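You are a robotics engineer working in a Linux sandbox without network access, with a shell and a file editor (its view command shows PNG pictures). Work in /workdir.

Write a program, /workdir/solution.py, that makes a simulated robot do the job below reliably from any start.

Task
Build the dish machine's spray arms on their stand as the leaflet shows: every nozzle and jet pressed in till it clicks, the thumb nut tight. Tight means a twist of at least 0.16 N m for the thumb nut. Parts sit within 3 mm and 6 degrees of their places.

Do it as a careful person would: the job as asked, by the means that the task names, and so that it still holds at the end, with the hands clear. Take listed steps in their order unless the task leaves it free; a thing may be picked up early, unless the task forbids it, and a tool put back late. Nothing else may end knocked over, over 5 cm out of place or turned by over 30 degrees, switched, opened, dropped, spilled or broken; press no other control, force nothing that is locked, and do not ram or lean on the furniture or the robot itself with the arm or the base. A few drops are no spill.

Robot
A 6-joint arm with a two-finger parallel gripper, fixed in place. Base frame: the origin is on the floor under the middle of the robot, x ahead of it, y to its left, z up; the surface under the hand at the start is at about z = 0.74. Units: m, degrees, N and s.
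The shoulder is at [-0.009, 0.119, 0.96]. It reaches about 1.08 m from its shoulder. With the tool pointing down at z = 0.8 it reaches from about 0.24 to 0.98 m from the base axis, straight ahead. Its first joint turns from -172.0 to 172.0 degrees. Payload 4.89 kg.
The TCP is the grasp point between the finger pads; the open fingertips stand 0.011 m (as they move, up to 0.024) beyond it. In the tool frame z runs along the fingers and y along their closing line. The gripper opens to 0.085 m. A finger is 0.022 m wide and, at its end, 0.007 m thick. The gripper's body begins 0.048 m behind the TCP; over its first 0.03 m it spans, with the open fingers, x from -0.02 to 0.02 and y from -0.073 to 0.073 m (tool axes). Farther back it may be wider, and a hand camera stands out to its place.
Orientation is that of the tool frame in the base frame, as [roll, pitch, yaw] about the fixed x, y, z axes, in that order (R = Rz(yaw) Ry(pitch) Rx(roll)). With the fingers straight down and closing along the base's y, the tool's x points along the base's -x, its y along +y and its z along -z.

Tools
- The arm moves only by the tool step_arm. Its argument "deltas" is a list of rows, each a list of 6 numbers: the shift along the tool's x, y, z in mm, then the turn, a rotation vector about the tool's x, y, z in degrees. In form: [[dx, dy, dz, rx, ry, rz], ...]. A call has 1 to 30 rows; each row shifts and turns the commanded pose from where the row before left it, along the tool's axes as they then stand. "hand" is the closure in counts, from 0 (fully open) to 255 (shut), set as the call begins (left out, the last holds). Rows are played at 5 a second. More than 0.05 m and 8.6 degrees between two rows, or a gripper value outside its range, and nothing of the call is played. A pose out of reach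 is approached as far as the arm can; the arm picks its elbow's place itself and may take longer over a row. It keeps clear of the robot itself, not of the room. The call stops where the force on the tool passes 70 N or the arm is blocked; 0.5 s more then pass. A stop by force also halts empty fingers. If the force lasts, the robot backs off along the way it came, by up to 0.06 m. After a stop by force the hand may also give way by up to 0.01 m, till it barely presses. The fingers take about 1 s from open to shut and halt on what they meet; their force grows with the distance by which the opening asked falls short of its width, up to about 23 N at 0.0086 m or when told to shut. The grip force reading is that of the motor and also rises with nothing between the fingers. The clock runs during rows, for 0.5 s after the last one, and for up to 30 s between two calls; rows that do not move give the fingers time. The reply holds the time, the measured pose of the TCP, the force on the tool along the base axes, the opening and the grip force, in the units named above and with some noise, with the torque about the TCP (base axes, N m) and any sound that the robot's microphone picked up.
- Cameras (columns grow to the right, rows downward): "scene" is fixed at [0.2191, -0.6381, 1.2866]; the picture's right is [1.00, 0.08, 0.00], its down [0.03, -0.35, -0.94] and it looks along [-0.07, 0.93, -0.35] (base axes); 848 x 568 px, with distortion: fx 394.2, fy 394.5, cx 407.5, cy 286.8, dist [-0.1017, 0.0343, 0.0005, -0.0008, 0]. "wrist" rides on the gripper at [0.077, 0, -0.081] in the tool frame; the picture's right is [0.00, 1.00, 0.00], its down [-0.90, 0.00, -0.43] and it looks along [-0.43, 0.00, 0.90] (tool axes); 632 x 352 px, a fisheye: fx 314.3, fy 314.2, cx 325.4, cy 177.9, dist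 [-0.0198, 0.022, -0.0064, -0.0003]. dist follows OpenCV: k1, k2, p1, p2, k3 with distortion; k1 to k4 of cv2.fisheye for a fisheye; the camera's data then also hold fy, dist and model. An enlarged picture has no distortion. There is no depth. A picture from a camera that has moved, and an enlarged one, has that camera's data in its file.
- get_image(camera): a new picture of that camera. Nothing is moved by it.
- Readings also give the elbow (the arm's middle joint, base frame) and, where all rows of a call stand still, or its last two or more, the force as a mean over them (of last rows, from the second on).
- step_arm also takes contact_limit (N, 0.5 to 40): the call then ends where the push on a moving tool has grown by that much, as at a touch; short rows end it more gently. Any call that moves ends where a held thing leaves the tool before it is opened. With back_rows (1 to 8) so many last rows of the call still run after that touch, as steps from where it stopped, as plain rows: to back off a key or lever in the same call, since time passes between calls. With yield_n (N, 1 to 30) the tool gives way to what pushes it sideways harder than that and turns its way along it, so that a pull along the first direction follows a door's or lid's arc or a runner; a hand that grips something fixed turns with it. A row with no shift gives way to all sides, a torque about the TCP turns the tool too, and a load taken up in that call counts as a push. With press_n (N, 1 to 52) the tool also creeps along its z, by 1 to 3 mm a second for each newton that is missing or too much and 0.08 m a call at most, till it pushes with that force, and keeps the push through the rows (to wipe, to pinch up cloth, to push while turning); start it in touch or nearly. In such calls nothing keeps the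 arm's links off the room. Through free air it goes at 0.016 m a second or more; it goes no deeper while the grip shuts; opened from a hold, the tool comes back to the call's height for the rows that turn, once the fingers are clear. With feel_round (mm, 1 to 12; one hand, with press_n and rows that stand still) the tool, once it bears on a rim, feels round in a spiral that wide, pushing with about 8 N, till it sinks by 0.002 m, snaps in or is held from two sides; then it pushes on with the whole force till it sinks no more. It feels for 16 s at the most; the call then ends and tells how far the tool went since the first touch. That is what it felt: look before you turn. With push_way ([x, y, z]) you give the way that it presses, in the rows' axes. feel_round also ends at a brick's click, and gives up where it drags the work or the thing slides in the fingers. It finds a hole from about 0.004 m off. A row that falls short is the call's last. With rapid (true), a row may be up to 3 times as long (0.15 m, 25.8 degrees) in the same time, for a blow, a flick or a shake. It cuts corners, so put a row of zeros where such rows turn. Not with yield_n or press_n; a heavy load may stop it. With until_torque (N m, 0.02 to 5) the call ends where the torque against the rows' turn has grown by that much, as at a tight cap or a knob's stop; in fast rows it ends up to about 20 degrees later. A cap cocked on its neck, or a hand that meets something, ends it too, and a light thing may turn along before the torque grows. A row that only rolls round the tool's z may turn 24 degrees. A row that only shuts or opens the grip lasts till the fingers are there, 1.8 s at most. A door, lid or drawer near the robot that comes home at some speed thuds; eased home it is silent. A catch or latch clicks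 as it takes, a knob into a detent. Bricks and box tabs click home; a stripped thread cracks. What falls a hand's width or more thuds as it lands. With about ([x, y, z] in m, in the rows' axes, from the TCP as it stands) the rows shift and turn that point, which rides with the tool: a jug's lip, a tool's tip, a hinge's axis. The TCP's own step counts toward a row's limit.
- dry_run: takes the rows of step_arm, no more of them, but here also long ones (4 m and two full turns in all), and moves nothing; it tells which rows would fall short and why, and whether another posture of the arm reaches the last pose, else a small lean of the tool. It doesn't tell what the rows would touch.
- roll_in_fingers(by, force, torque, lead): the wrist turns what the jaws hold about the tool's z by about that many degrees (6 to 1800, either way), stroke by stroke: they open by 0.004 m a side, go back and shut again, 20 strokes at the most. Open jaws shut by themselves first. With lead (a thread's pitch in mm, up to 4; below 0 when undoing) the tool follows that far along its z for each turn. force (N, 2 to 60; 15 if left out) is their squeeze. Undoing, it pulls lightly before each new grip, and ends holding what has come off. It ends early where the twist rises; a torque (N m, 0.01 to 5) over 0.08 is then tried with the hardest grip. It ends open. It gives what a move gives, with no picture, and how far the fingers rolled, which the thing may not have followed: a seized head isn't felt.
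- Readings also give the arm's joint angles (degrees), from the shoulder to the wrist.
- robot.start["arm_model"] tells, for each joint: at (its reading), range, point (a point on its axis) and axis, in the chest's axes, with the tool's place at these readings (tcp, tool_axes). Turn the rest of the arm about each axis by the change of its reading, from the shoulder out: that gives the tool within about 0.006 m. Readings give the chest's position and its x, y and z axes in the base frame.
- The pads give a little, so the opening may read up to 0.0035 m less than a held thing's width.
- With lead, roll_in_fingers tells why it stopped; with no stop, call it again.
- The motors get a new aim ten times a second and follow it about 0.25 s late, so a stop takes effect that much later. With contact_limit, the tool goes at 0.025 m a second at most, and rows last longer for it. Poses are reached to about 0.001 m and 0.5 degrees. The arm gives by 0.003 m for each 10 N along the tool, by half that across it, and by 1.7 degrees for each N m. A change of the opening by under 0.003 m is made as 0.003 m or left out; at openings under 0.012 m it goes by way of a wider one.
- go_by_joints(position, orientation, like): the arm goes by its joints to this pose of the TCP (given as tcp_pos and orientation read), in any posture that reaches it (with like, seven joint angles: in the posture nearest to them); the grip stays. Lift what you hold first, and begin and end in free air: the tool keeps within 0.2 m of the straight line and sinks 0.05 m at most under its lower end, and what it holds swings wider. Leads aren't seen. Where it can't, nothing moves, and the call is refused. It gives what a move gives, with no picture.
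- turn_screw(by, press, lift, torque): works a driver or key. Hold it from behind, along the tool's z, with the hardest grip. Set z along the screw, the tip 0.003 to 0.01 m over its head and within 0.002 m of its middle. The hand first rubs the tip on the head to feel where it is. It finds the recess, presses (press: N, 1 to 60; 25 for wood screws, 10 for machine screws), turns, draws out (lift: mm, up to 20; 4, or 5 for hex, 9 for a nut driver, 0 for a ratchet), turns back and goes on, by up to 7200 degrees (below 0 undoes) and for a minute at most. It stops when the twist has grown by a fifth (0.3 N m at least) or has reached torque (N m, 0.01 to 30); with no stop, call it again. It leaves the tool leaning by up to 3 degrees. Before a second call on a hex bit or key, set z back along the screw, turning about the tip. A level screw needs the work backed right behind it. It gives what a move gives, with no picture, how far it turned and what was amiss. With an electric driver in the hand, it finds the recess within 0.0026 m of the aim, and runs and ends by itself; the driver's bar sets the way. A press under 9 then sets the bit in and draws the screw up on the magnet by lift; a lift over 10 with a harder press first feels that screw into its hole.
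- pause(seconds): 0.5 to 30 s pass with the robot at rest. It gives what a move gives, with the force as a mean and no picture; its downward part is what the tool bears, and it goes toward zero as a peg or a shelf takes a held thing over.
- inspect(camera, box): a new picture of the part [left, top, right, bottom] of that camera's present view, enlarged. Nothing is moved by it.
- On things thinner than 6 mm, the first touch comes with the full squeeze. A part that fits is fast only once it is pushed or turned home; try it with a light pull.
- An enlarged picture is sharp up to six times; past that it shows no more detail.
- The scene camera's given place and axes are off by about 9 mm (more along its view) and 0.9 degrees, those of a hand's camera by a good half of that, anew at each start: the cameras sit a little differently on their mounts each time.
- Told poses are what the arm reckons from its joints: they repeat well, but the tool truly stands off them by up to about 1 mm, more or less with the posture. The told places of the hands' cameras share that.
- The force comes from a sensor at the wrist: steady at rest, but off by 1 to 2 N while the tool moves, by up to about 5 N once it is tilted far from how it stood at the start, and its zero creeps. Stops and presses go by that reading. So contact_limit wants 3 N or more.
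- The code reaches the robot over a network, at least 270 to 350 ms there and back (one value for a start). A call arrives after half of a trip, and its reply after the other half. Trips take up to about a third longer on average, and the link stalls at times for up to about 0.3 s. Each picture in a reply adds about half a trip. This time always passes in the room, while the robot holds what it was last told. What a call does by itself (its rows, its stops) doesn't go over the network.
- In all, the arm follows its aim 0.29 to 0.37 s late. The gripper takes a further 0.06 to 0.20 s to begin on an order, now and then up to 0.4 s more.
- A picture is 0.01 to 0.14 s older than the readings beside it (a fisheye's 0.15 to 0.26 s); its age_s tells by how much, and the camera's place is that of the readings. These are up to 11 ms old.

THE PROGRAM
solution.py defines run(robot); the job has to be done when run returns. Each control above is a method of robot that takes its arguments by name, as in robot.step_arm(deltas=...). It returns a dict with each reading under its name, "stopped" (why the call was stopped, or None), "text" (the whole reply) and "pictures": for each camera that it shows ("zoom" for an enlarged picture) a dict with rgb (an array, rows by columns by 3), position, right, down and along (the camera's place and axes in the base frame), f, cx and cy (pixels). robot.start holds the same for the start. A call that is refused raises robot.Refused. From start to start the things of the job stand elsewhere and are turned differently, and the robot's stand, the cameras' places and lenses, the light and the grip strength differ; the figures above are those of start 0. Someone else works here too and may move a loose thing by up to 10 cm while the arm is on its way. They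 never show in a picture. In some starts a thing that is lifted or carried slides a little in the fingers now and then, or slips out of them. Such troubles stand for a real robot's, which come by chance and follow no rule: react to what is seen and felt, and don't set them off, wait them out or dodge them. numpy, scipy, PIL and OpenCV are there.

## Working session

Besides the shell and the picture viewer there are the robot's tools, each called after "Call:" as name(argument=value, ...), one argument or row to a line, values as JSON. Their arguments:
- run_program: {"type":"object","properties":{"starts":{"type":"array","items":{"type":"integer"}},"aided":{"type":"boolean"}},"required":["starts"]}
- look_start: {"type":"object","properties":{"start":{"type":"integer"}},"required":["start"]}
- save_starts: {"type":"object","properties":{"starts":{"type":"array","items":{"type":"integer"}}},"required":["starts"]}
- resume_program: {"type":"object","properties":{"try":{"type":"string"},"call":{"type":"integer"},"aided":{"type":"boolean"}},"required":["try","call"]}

Start 0 reads:
clock: 0.0
tcp_pos: [0.424, 0.3669, 1.1415]
orientation: [-180.0, 0.0, -180.0]
wrist_force: [0.0, 0.0, 0.0]
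torque: [0.0, 0.0, 0.0]
gripper_width: 0.0851
gripper_force: 0.1
joint angles: [30.2, 0.9, 0.0, 89.3, 90.2, 90.0, 30.2]
elbow: [0.062, 0.01, 1.3849]
chest position: [-0.0002, 0.0001, 0.96]
chest axes: [[1.0, 0.0, 0.0], [0.0, 1.0, 0.0], [0.0, 0.0, 1.0]]
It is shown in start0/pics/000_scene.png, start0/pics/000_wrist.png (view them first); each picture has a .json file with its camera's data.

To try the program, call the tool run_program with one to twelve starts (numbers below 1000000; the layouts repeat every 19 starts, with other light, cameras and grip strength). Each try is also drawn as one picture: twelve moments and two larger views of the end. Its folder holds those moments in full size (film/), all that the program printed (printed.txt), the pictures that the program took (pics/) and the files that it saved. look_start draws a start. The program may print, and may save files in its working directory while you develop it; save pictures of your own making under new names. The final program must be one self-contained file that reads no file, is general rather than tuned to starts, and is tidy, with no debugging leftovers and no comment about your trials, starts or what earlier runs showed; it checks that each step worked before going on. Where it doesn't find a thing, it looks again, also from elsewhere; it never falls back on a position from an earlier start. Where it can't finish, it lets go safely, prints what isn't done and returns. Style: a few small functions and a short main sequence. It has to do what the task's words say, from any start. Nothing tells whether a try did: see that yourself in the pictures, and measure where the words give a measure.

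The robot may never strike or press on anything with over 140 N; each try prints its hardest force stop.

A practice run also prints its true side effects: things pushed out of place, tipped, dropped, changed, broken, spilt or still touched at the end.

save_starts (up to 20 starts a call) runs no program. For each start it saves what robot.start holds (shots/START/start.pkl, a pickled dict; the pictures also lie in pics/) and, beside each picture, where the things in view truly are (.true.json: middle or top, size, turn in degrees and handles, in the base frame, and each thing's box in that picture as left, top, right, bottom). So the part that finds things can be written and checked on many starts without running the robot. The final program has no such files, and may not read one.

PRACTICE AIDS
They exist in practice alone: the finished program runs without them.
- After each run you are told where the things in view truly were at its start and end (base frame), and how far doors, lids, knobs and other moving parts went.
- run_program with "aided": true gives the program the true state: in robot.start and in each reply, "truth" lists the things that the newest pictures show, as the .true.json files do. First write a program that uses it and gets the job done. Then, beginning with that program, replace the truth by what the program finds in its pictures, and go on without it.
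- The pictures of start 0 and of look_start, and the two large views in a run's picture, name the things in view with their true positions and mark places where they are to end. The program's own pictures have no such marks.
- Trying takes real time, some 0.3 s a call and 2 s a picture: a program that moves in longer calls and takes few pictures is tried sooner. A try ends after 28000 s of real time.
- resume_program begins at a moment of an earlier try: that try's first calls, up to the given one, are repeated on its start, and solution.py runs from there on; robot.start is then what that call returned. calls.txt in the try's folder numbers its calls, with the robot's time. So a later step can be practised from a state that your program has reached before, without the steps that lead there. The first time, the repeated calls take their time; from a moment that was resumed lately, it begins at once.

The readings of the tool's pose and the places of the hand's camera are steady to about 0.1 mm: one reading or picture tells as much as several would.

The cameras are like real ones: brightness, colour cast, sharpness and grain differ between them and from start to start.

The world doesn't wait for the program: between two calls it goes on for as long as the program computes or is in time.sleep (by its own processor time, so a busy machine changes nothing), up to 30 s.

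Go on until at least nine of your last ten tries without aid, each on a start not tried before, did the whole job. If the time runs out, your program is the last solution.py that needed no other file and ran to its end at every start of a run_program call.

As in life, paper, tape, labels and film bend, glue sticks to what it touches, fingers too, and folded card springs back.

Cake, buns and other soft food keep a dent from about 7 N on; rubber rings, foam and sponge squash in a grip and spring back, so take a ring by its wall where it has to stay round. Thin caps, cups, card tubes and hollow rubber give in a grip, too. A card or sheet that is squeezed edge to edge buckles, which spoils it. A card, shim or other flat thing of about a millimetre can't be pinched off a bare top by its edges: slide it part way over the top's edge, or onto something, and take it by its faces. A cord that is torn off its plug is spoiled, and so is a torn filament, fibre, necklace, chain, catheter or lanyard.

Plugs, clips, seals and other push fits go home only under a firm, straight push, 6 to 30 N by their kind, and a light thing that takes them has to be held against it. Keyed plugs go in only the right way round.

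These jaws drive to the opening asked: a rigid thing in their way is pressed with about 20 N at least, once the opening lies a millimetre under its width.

```bash
cd /workdir; ls -laR . | head -50; cat start0/pics/*.json; nproc; free -g; python3 -c "import cv2, scipy, numpy; print(cv2.__version__, scipy.__version__, numpy.__version__)"; pip list 2>/dev/null
```

```text
.:
total 16
drwxr-xr-x  4 agent agent 4096 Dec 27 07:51 .
drwxr-xr-x 22 root  root  4096 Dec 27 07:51 ..
drwxr-xr-x  2 agent agent 4096 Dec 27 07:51 pics
drwxr-xr-x  3 agent agent 4096 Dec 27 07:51 start0

./pics:
total 8
drwxr-xr-x 2 agent agent 4096 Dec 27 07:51 .
drwxr-xr-x 4 agent agent 4096 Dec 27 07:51 ..

./start0:
total 12
drwxr-xr-x 3 agent agent 4096 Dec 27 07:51 .
drwxr-xr-x 4 agent agent 4096 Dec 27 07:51 ..
drwxr-xr-x 2 agent agent 4096 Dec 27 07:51 pics

./start0/pics:
total 876
drwxr-xr-x 2 agent agent   4096 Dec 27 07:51 .
drwxr-xr-x 3 agent agent   4096 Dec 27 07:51 ..
-rw-r--r-- 1 agent agent    275 Jan  1  1970 000_scene.json
-rw-r--r-- 1 agent agent 569369 Jan  1  1970 000_scene.png
-rw-r--r-- 1 agent agent    272 Jan  1  1970 000_wrist.json
-rw-r--r-- 1 agent agent 304871 Jan  1  1970 000_wrist.png
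{"position": [0.2191, -0.6381, 1.2866], "right": [0.9971, 0.0761, 0.0], "down": [0.0266, -0.348, -0.9371], "along": [-0.0714, 0.9344, -0.349], "f": 394.2, "cx": 407.5, "cy": 286.8, "fy": 394.5, "dist": [-0.1017, 0.0343, 0.0005, -0.0008, 0], "model": "radial", "age_s": 0.122}{"position": [0.3467, 0.3665, 1.2235], "right": [-0.0009, 1.0, 0.002], "down": [0.9025, -0.0001, 0.4307], "along": [0.4307, 0.0022, -0.9025], "f": 314.3, "cx": 325.4, "cy": 177.9, "fy": 314.2, "dist": [-0.0198, 0.022, -0.0064, -0.0003], "model": "fisheye", "age_s": 0.163}2
               total        used        free      shared  buff/cache   available
Mem:               3           0           3           0           0           3
Swap:              0           0           0
4.12.0 1.16.1 2.3.5
```

View /workdir/start0/pics/000_scene.png

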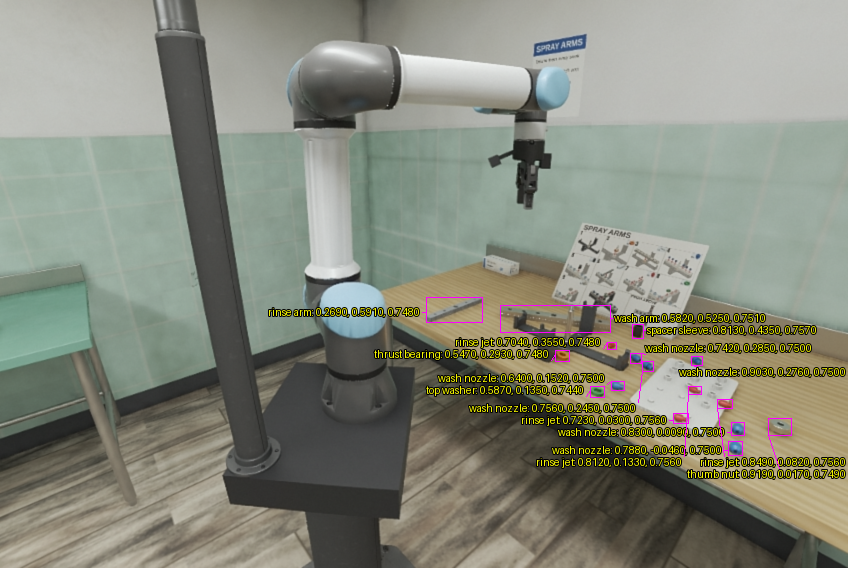

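View /workdir/start0/pics/000_wrist.png

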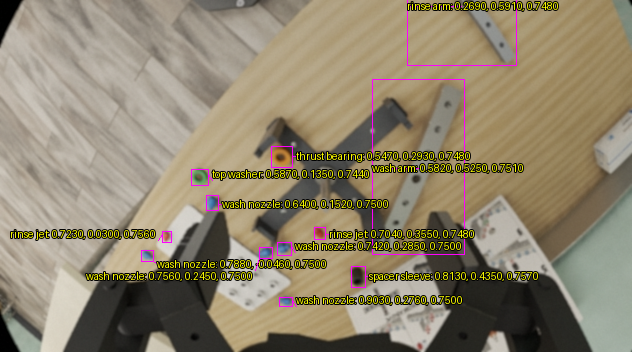

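Call:
save_starts(
  starts=[0,1,2,3,4,5,6,7,8,9,10,11,12,13,14,15,16,17,18],
)

```text
shots/0: start.pkl, pics/000_scene.true.json, pics/000_wrist.true.json
shots/1: start.pkl, pics/000_scene.true.json, pics/000_wrist.true.json
shots/2: start.pkl, pics/000_scene.true.json, pics/000_wrist.true.json
shots/3: start.pkl, pics/000_scene.true.json, pics/000_wrist.true.json
shots/4: start.pkl, pics/000_scene.true.json, pics/000_wrist.true.json
shots/5: start.pkl, pics/000_scene.true.json, pics/000_wrist.true.json
shots/6: start.pkl, pics/000_scene.true.json, pics/000_wrist.true.json
shots/7: start.pkl, pics/000_scene.true.json, pics/000_wrist.true.json
shots/8: start.pkl, pics/000_scene.true.json, pics/000_wrist.true.json
shots/9: start.pkl, pics/000_scene.true.json, pics/000_wrist.true.json
shots/10: start.pkl, pics/000_scene.true.json, pics/000_wrist.true.json
shots/11: start.pkl, pics/000_scene.true.json, pics/000_wrist.true.json
shots/12: start.pkl, pics/000_scene.true.json, pics/000_wrist.true.json
shots/13: start.pkl, pics/000_scene.true.json, pics/000_wrist.true.json
shots/14: start.pkl, pics/000_scene.true.json, pics/000_wrist.true.json
shots/15: start.pkl, pics/000_scene.true.json, pics/000_wrist.true.json
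shots/16: start.pkl, pics/000_scene.true.json, pics/000_wrist.true.json
shots/17: start.pkl, pics/000_scene.true.json, pics/000_wrist.true.json
shots/18: start.pkl, pics/000_scene.true.json, pics/000_wrist.true.json
```

Call:
look_start(
  start=1,
)

```text
clock: 0.0
tcp_pos: [0.4588, 0.3251, 1.0818]
orientation: [180.0, 0.0, 180.0]
wrist_force: [0.0, 0.0, 0.0]
torque: [0.0, 0.0, 0.0]
gripper_width: 0.0853
gripper_force: 0.0
joint angles: [24.1, 1.3, 0.0, 97.7, 98.9, 90.0, 24.1]
elbow: [0.066, 0.0102, 1.385]
chest position: [-0.0001, 0.0, 0.9601]
chest axes: [[1.0, 0.0, 0.0], [0.0, 1.0, 0.0], [0.0, 0.0, 1.0]]
pictures: runs/002_start1/pics/000_scene.png, runs/002_start1/pics/000_wrist.png
```

```bash
cd /workdir; cat shots/0/pics/000_scene.true.json; echo; cat shots/0/pics/000_wrist.true.json; echo; python3 -c "
import pickle
d=pickle.load(open('shots/0/start.pkl','rb'))
for k,v in d.items():
    if k=='pictures':
        for c,p in v.items(): print(c,{a:(b if a!='rgb' else b.shape) for a,b in p.items()})
    else: print(k,v)
"; ls shots/0/pics
```

```text
{"time_s": 0.0, "things": [{"name": "wash arm", "centre": [0.582, 0.525, 0.751], "size": [0.34, 0.036, 0.022], "yaw": -16.0, "tilt": 0, "foot_top_z": [0.74, 0.762], "box": [500, 305, 610, 332]}, {"name": "rinse arm", "centre": [0.269, 0.591, 0.748], "size": [0.256, 0.024, 0.016], "yaw": -135.0, "tilt": 0, "foot_top_z": [0.74, 0.756], "box": [426, 297, 482, 322]}, {"name": "thrust bearing", "centre": [0.547, 0.293, 0.748], "size": [0.034, 0.034, 0.01], "yaw": 2.0, "tilt": 11, "foot_top_z": [0.739, 0.758], "box": [555, 350, 569, 361]}, {"name": "spacer sleeve", "centre": [0.813, 0.435, 0.757], "size": [0.026, 0.026, 0.034], "yaw": 3.0, "tilt": 0, "foot_top_z": [0.74, 0.774], "box": [632, 324, 643, 338]}, {"name": "top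 washer", "centre": [0.587, 0.135, 0.744], "size": [0.03, 0.03, 0.009], "yaw": -27.0, "tilt": 0, "foot_top_z": [0.74, 0.749], "box": [590, 386, 604, 397]}, {"name": "wash nozzle", "centre": [0.742, 0.285, 0.75], "size": [0.02, 0.02, 0.027], "yaw": 115.0, "tilt": 90, "foot_top_z": [0.74, 0.76], "box": [630, 353, 641, 363]}, {"name": "wash nozzle", "centre": [0.788, -0.046, 0.75], "size": [0.02, 0.02, 0.027], "yaw": 56.0, "tilt": 90, "foot_top_z": [0.74, 0.76], "box": [728, 441, 742, 455]}, {"name": "wash nozzle", "centre": [0.83, 0.009, 0.75], "size": [0.02, 0.02, 0.027], "yaw": 51.0, "tilt": 90, "foot_top_z": [0.74, 0.76], "box": [731, 422, 744, 435]}, {"name": "wash nozzle", "centre": [0.903, 0.276, 0.75], "size": [0.02, 0.02, 0.027], "yaw": -95.0, "tilt": 90, "foot_top_z": [0.74, 0.76], "box": [691, 356, 702, 365]}, {"name": "wash nozzle", "centre": [0.64, 0.152, 0.75], "size": [0.02, 0.02, 0.027], "yaw": -23.0, "tilt": 90, "foot_top_z": [0.74, 0.76], "box": [611, 381, 624, 390]}, {"name": "wash nozzle", "centre": [0.756, 0.245, 0.75], "size": [0.02, 0.02, 0.027], "yaw": -70.0, "tilt": 90, "foot_top_z": [0.74, 0.76], "box": [642, 361, 653, 371]}, {"name": "rinse jet", "centre": [0.723, 0.03, 0.756], "size": [0.016, 0.016, 0.025], "yaw": 62.0, "tilt": 90, "foot_top_z": [0.746, 0.766], "box": [673, 413, 688, 423]}, {"name": "rinse jet", "centre": [0.704, 0.355, 0.748], "size": [0.016, 0.016, 0.025], "yaw": -150.0, "tilt": 90, "foot_top_z": [0.74, 0.756], "box": [607, 342, 616, 349]}, {"name": "rinse jet", "centre": [0.849, 0.082, 0.756], "size": [0.016, 0.016, 0.025], "yaw": 56.0, "tilt": 90, "foot_top_z": [0.746, 0.766], "box": [717, 399, 732, 408]}, {"name": "rinse jet", "centre": [0.812, 0.133, 0.756], "size": [0.016, 0.016, 0.025], "yaw": -140.0, "tilt": 90, "foot_top_z":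 [0.746, 0.766], "box": [688, 386, 701, 394]}, {"name": "thumb nut", "centre": [0.919, 0.017, 0.749], "size": [0.034, 0.034, 0.018], "yaw": -94.0, "tilt": 0, "foot_top_z": [0.74, 0.758], "box": [768, 418, 791, 435]}]}
{"time_s": 0.0, "things": [{"name": "wash arm", "centre": [0.582, 0.525, 0.751], "size": [0.34, 0.036, 0.022], "yaw": -16.0, "tilt": 0, "foot_top_z": [0.74, 0.762], "box": [372, 79, 464, 254]}, {"name": "rinse arm", "centre": [0.269, 0.591, 0.748], "size": [0.256, 0.024, 0.016], "yaw": -135.0, "tilt": 0, "foot_top_z": [0.74, 0.756], "box": [407, -69, 516, 65]}, {"name": "thrust bearing", "centre": [0.547, 0.293, 0.748], "size": [0.034, 0.034, 0.01], "yaw": 2.0, "tilt": 11, "foot_top_z": [0.739, 0.758], "box": [271, 146, 292, 167]}, {"name": "spacer sleeve", "centre": [0.813, 0.435, 0.757], "size": [0.026, 0.026, 0.034], "yaw": 3.0, "tilt": 0, "foot_top_z": [0.74, 0.774], "box": [351, 266, 365, 287]}, {"name": "top washer", "centre": [0.587, 0.135, 0.744], "size": [0.03, 0.03, 0.009], "yaw": -27.0, "tilt": 0, "foot_top_z": [0.74, 0.749], "box": [191, 169, 208, 185]}, {"name": "wash nozzle", "centre": [0.742, 0.285, 0.75], "size": [0.02, 0.02, 0.027], "yaw": 115.0, "tilt": 90, "foot_top_z": [0.74, 0.76], "box": [277, 242, 291, 255]}, {"name": "wash nozzle", "centre": [0.788, -0.046, 0.75], "size": [0.02, 0.02, 0.027], "yaw": 56.0, "tilt": 90, "foot_top_z": [0.74, 0.76], "box": [141, 250, 153, 261]}, {"name": "wash nozzle", "centre": [0.83, 0.009, 0.75], "size": [0.02, 0.02, 0.027], "yaw": 51.0, "tilt": 90, "foot_top_z": [0.74, 0.76]}, {"name": "wash nozzle", "centre": [0.903, 0.276, 0.75], "size": [0.02, 0.02, 0.027], "yaw": -95.0, "tilt": 90, "foot_top_z": [0.74, 0.76], "box": [279, 297, 292, 306]}, {"name": "wash nozzle", "centre": [0.64, 0.152, 0.75], "size":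 [0.02, 0.02, 0.027], "yaw": -23.0, "tilt": 90, "foot_top_z": [0.74, 0.76], "box": [206, 195, 218, 210]}, {"name": "wash nozzle", "centre": [0.756, 0.245, 0.75], "size": [0.02, 0.02, 0.027], "yaw": -70.0, "tilt": 90, "foot_top_z": [0.74, 0.76], "box": [259, 247, 272, 258]}, {"name": "rinse jet", "centre": [0.723, 0.03, 0.756], "size": [0.016, 0.016, 0.025], "yaw": 62.0, "tilt": 90, "foot_top_z": [0.746, 0.766], "box": [162, 231, 171, 242]}, {"name": "rinse jet", "centre": [0.704, 0.355, 0.748], "size": [0.016, 0.016, 0.025], "yaw": -150.0, "tilt": 90, "foot_top_z": [0.74, 0.756], "box": [314, 227, 325, 239]}, {"name": "rinse jet", "centre": [0.849, 0.082, 0.756], "size": [0.016, 0.016, 0.025], "yaw": 56.0, "tilt": 90, "foot_top_z": [0.746, 0.766]}, {"name": "rinse jet", "centre": [0.812, 0.133, 0.756], "size": [0.016, 0.016, 0.025], "yaw": -140.0, "tilt": 90, "foot_top_z": [0.746, 0.766]}, {"name": "thumb nut", "centre": [0.919, 0.017, 0.749], "size": [0.034, 0.034, 0.018], "yaw": -94.0, "tilt": 0, "foot_top_z": [0.74, 0.758]}]}
stopped None
text clock: 0.0
tcp_pos: [0.424, 0.3669, 1.1415]
orientation: [-180.0, 0.0, -180.0]
wrist_force: [0.0, 0.0, 0.0]
torque: [0.0, 0.0, 0.0]
gripper_width: 0.0851
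gripper_force: 0.1
joint angles: [30.2, 0.9, 0.0, 89.3, 90.2, 90.0, 30.2]
elbow: [0.062, 0.01, 1.3849]
chest position: [-0.0002, 0.0001, 0.96]
chest axes: [[1.0, 0.0, 0.0], [0.0, 1.0, 0.0], [0.0, 0.0, 1.0]]
clock 0.0
tcp_pos [0.424, 0.3669, 1.1415]
orientation [-180.0, 0.0, -180.0]
wrist_force [0.0, 0.0, 0.0]
torque [0.0, 0.0, 0.0]
gripper_width 0.0851
gripper_force 0.1
joint angles [30.2, 0.9, 0.0, 89.3, 90.2, 90.0, 30.2]
elbow [0.062, 0.01, 1.3849]
chest position [-0.0002, 0.0001, 0.96]
chest axes [[1.0, 0.0, 0.0], [0.0, 1.0, 0.0], [0.0, 0.0, 1.0]]
scene {'position': array([ 0.2191, -0.6381,  1.2866]), 'right': array([0.9971, 0.0761, 0.    ]), 'down': array([ 0.0266, -0.348 , -0.9371]), 'along': array([-0.0714,  0.9344, -0.349 ]), 'f': 394.2, 'cx': 407.5, 'cy': 286.8, 'fy': 394.5, 'dist': array([-0.1017,  0.0343,  0.0005, -0.0008,  0.    ]), 'model': 'radial', 'age_s': 0.122, 'rgb': (568, 848, 3)}
wrist {'position': array([0.3467, 0.3665, 1.2235]), 'right': array([-9.e-04,  1.e+00,  2.e-03]), 'down': array([ 9.025e-01, -1.000e-04,  4.307e-01]), 'along': array([ 0.4307,  0.0022, -0.9025]), 'f': 314.3, 'cx': 325.4, 'cy': 177.9, 'fy': 314.2, 'dist': array([-0.0198,  0.022 , -0.0064, -0.0003]), 'model': 'fisheye', 'age_s': 0.163, 'rgb': (352, 632, 3)}
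arm_model {'at': [30.2, 0.94, 0.0, 89.27, 90.23, 89.98, 30.18], 'range': [[-170.0, 170.0], [-95.0, 112.0], [0.0, 0.0], [2.0, 164.0], [-66.0, 273.0], [-170.0, 170.0], [-175.0, 175.0]], 'point': [[0.06, 0.0, 0.0], [-0.0094, 0.1193, 0.0], [-0.0094, 0.1193, 0.0], [0.0625, 0.0096, 0.4249], [0.4013, 0.2067, 0.4235], [0.3374, 0.3165, 0.4235], [0.4239, 0.3668, 0.3236]], 'axis': [[0.0, 0.0, 1.0], [-0.503, 0.8643, 0.0], [0.0, 0.0, 0.0], [-0.503, 0.8643, 0.0], [0.503, -0.8643, 0.0], [-0.8643, -0.503, -0.0004], [0.0002, 0.0005, -1.0]], 'slides': [False, False, False, False, False, False, False], 'tcp': [0.4239, 0.3669, 0.1815], 'tool_axes': [[-1.0, -0.0003, -0.0002], [-0.0003, 1.0, 0.0005], [0.0002, 0.0005, -1.0]]}
000_scene.json
000_scene.png
000_scene.true.json
000_wrist.json
000_wrist.png
000_wrist.true.json
```

View /workdir/runs/002_start1/pics/000_scene.png

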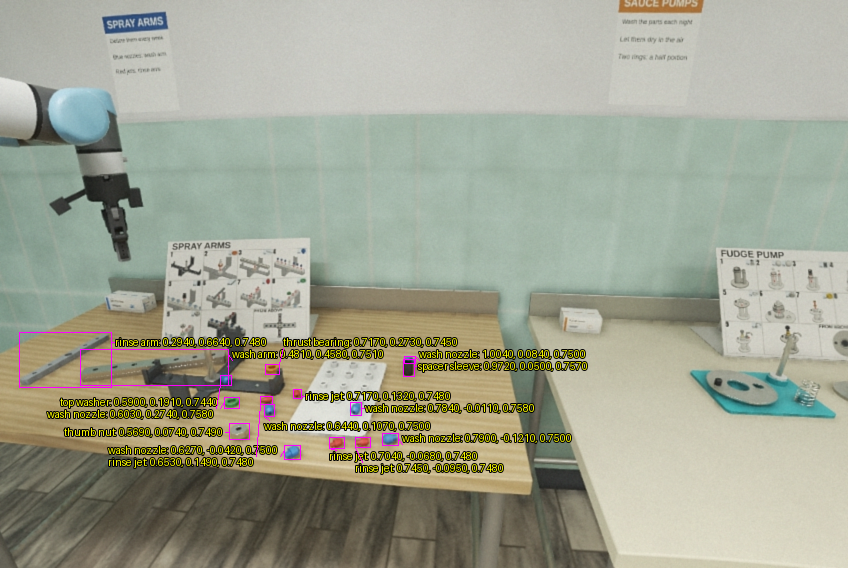

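View /workdir/runs/002_start1/pics/000_wrist.png

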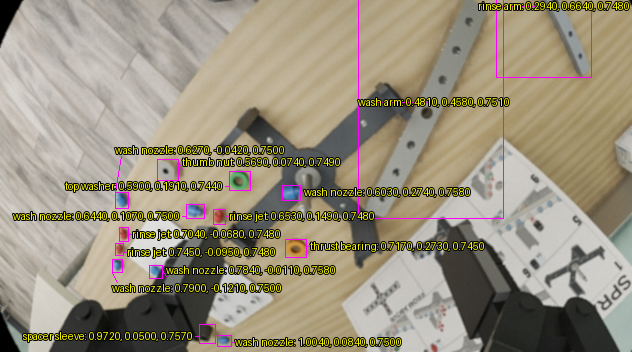

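```bash
cd /workdir; mkdir -p v; python3 -c "
import pickle, numpy as np, cv2, json
W=[];S=[]
for s in range(19):
    d=pickle.load(open(f'shots/{s}/start.pkl','rb'))
    w=d['pictures']['wrist']['rgb'].copy(); cv2.putText(w,str(s),(10,30),0,1,(255,0,0),2); W.append(w)
    w=d['pictures']['scene']['rgb'].copy(); cv2.putText(w,str(s),(10,30),0,1,(255,0,0),2); S.append(w)
    print(s,d['tcp_pos'],d['orientation'],d['joint angles'],d['chest position'],d['pictures']['scene']['position'],d['pictures']['wrist']['f'],w.shape,d['pictures']['wrist']['rgb'].shape, d['arm_model']['point'][1])
W.append(W[0]*0);S.append(S[0]*0)
for k in range(2):
    cv2.imwrite(f'v/w{k}.png',np.vstack([np.hstack([cv2.resize(x,(632,352)) for x in W[k*10+i*2:k*10+i*2+2]]) for i in range(5)])[...,::-1])
for k in range(4):
    L=(S+[S[0]*0]*4)[k*6:k*6+6]
    cv2.imwrite(f'v/s{k}.png',np.vstack([np.hstack([cv2.resize(x,(848,568)) for x in L[i*2:i*2+2]]) for i in range(3)])[...,::-1])
"

```

```text
0 [0.424, 0.3669, 1.1415] [-180.0, 0.0, -180.0] [30.2, 0.9, 0.0, 89.3, 90.2, 90.0, 30.2] [-0.0002, 0.0001, 0.96] [ 0.2191 -0.6381  1.2866] 314.3 (568, 848, 3) (352, 632, 3) [-0.0094, 0.1193, 0.0]
1 [0.4588, 0.3251, 1.0818] [180.0, 0.0, 180.0] [24.1, 1.3, 0.0, 97.7, 98.9, 90.0, 24.1] [-0.0001, 0.0, 0.9601] [ 0.4075 -0.6406  1.2866] 314.3 (568, 848, 3) (352, 632, 3) [0.0037, 0.126, 0.0]
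2 [0.4598, 0.3551, 1.1513] [179.9, 0.0, 179.9] [27.1, 3.4, 0.0, 85.3, 88.7, 89.9, 27.1] [0.0001, -0.0002, 0.9601] [-0.68    0.5425  1.5991] 314.3 (568, 848, 3) (352, 632, 3) [-0.0028, 0.1229, 0.0]
3 [0.5345, 0.1706, 1.0656] [179.9, 0.0, 179.9] [4.3, 0.3, 0.0, 101.1, 101.3, 89.9, 4.4] [0.0, -0.0003, 0.96] [ 0.2206 -0.4896  1.2836] 314.3 (568, 848, 3) (352, 632, 3) [0.0496, 0.1376, 0.0]
4 [0.383, 0.2876, 1.0782] [-180.0, 0.0, 180.0] [23.6, -10.4, 0.0, 108.9, 98.5, 90.0, 23.6] [0.0001, 0.0001, 0.9599] [0.0549 0.6444 1.2806] 314.3 (568, 848, 3) (352, 632, 3) [0.0047, 0.1264, 0.0]
5 [0.5362, 0.1621, 1.0663] [179.8, -0.1, 180.0] [3.3, 0.1, 0.0, 101.2, 101.2, 89.8, 3.2] [0.0001, -0.0001, 0.96] [ 0.3999 -0.638   1.2867] 314.3 (568, 848, 3) (352, 632, 3) [0.0521, 0.1378, 0.0]
6 [0.5284, 0.1307, 1.0878] [-179.9, -0.1, -180.0] [-0.3, -2.7, 0.0, 100.7, 97.9, 90.1, -0.3] [-0.0, 0.0, 0.96] [ 0.0567 -0.4938  1.442 ] 314.3 (568, 848, 3) (352, 632, 3) [0.0608, 0.138, 0.0]
7 [0.6183, 0.0266, 1.0585] [-180.0, 0.1, -180.0] [-11.2, 7.9, 0.0, 93.9, 101.9, 90.0, -11.2] [-0.0, 0.0001, 0.9599] [ 0.2191 -0.4909  1.2821] 314.3 (568, 848, 3) (352, 632, 3) [0.0868, 0.1354, 0.0]
8 [0.5601, -0.0165, 1.1399] [180.0, -0.1, 180.0] [-17.4, -1.3, 0.0, 91.7, 90.3, 90.0, -17.5] [-0.0001, 0.0001, 0.96] [0.4045 0.4967 1.4395] 314.3 (568, 848, 3) (352, 632, 3) [0.1013, 0.1317, 0.0]
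9 [0.5565, -0.0683, 1.0856] [-179.9, 0.0, 180.0] [-23.3, -0.7, 0.0, 99.1, 98.4, 90.1, -23.3] [-0.0001, -0.0001, 0.9599] [ 0.2235 -0.4936  1.4405] 314.3 (568, 848, 3) (352, 632, 3) [0.1146, 0.1267, 0.0]
10 [0.5493, -0.1162, 1.0905] [179.9, 0.2, -180.0] [-28.9, -0.6, 0.0, 98.4, 97.9, 89.8, -28.9] [0.0002, 0.0002, 0.9601] [1.2665 1.081  1.9442] 314.3 (568, 848, 3) (352, 632, 3) [0.1267, 0.1208, 0.0]
11 [0.439, 0.1781, 1.1035] [180.0, 0.0, -179.9] [6.5, -12.8, 0.0, 107.0, 94.2, 90.0, 6.4] [-0.0001, 0.0, 0.9601] [0.4004 0.6446 1.4394] 314.3 (568, 848, 3) (352, 632, 3) [0.0443, 0.1371, 0.0]
12 [0.6029, 0.2015, 1.0493] [179.9, 0.1, -179.9] [7.0, 10.9, 0.0, 91.8, 102.8, 89.9, 6.9] [0.0001, 0.0, 0.9601] [ 0.4027 -0.6388  1.4455] 314.3 (568, 848, 3) (352, 632, 3) [0.0432, 0.137, 0.0]
13 [0.4087, -0.2448, 1.0631] [-180.0, 0.0, -180.0] [-53.4, -10.9, 0.0, 111.6, 100.6, 90.0, -53.4] [-0.0001, -0.0001, 0.9603] [0.3983 0.6414 1.2817] 314.3 (568, 848, 3) (352, 632, 3) [0.1708, 0.0823, 0.0]
14 [0.3821, 0.2187, 1.1399] [-180.0, 0.1, 180.0] [14.0, -17.3, 0.0, 105.0, 87.8, 90.0, 14.0] [-0.0, 0.0002, 0.9601] [ 0.2214 -0.6395  1.4438] 314.3 (568, 848, 3) (352, 632, 3) [0.0266, 0.1339, 0.0]
15 [0.4348, -0.2123, 1.105] [-179.9, -0.1, 180.0] [-47.6, -11.0, 0.0, 105.4, 94.4, 90.2, -47.6] [0.0, 0.0, 0.9599] [ 0.2189 -0.6391  1.2894] 314.3 (568, 848, 3) (352, 632, 3) [0.1619, 0.0931, 0.0]
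16 [0.2658, 0.4776, 1.0742] [179.8, 0.0, 180.0] [51.7, 2.2, 0.0, 97.9, 100.2, 89.9, 51.7] [0.0001, 0.0, 0.9599] [0.3982 0.6468 1.4388] 314.3 (568, 848, 3) (352, 632, 3) [-0.0483, 0.0855, 0.0]
17 [0.6151, 0.0588, 1.1514] [180.0, 0.0, 180.0] [-7.9, 6.7, 0.0, 81.6, 88.3, 90.0, -7.9] [-0.0, -0.0002, 0.9602] [ 0.2273 -0.6433  1.443 ] 314.3 (568, 848, 3) (352, 632, 3) [0.0789, 0.1367, 0.0]
18 [0.451, 0.1832, 1.0801] [180.0, 0.0, -179.9] [7.0, -10.5, 0.0, 108.7, 98.1, 90.0, 6.9] [0.0001, -0.0, 0.9601] [ 0.0581 -0.6454  1.4421] 314.3 (568, 848, 3) (352, 632, 3) [0.0431, 0.137, 0.0]
```

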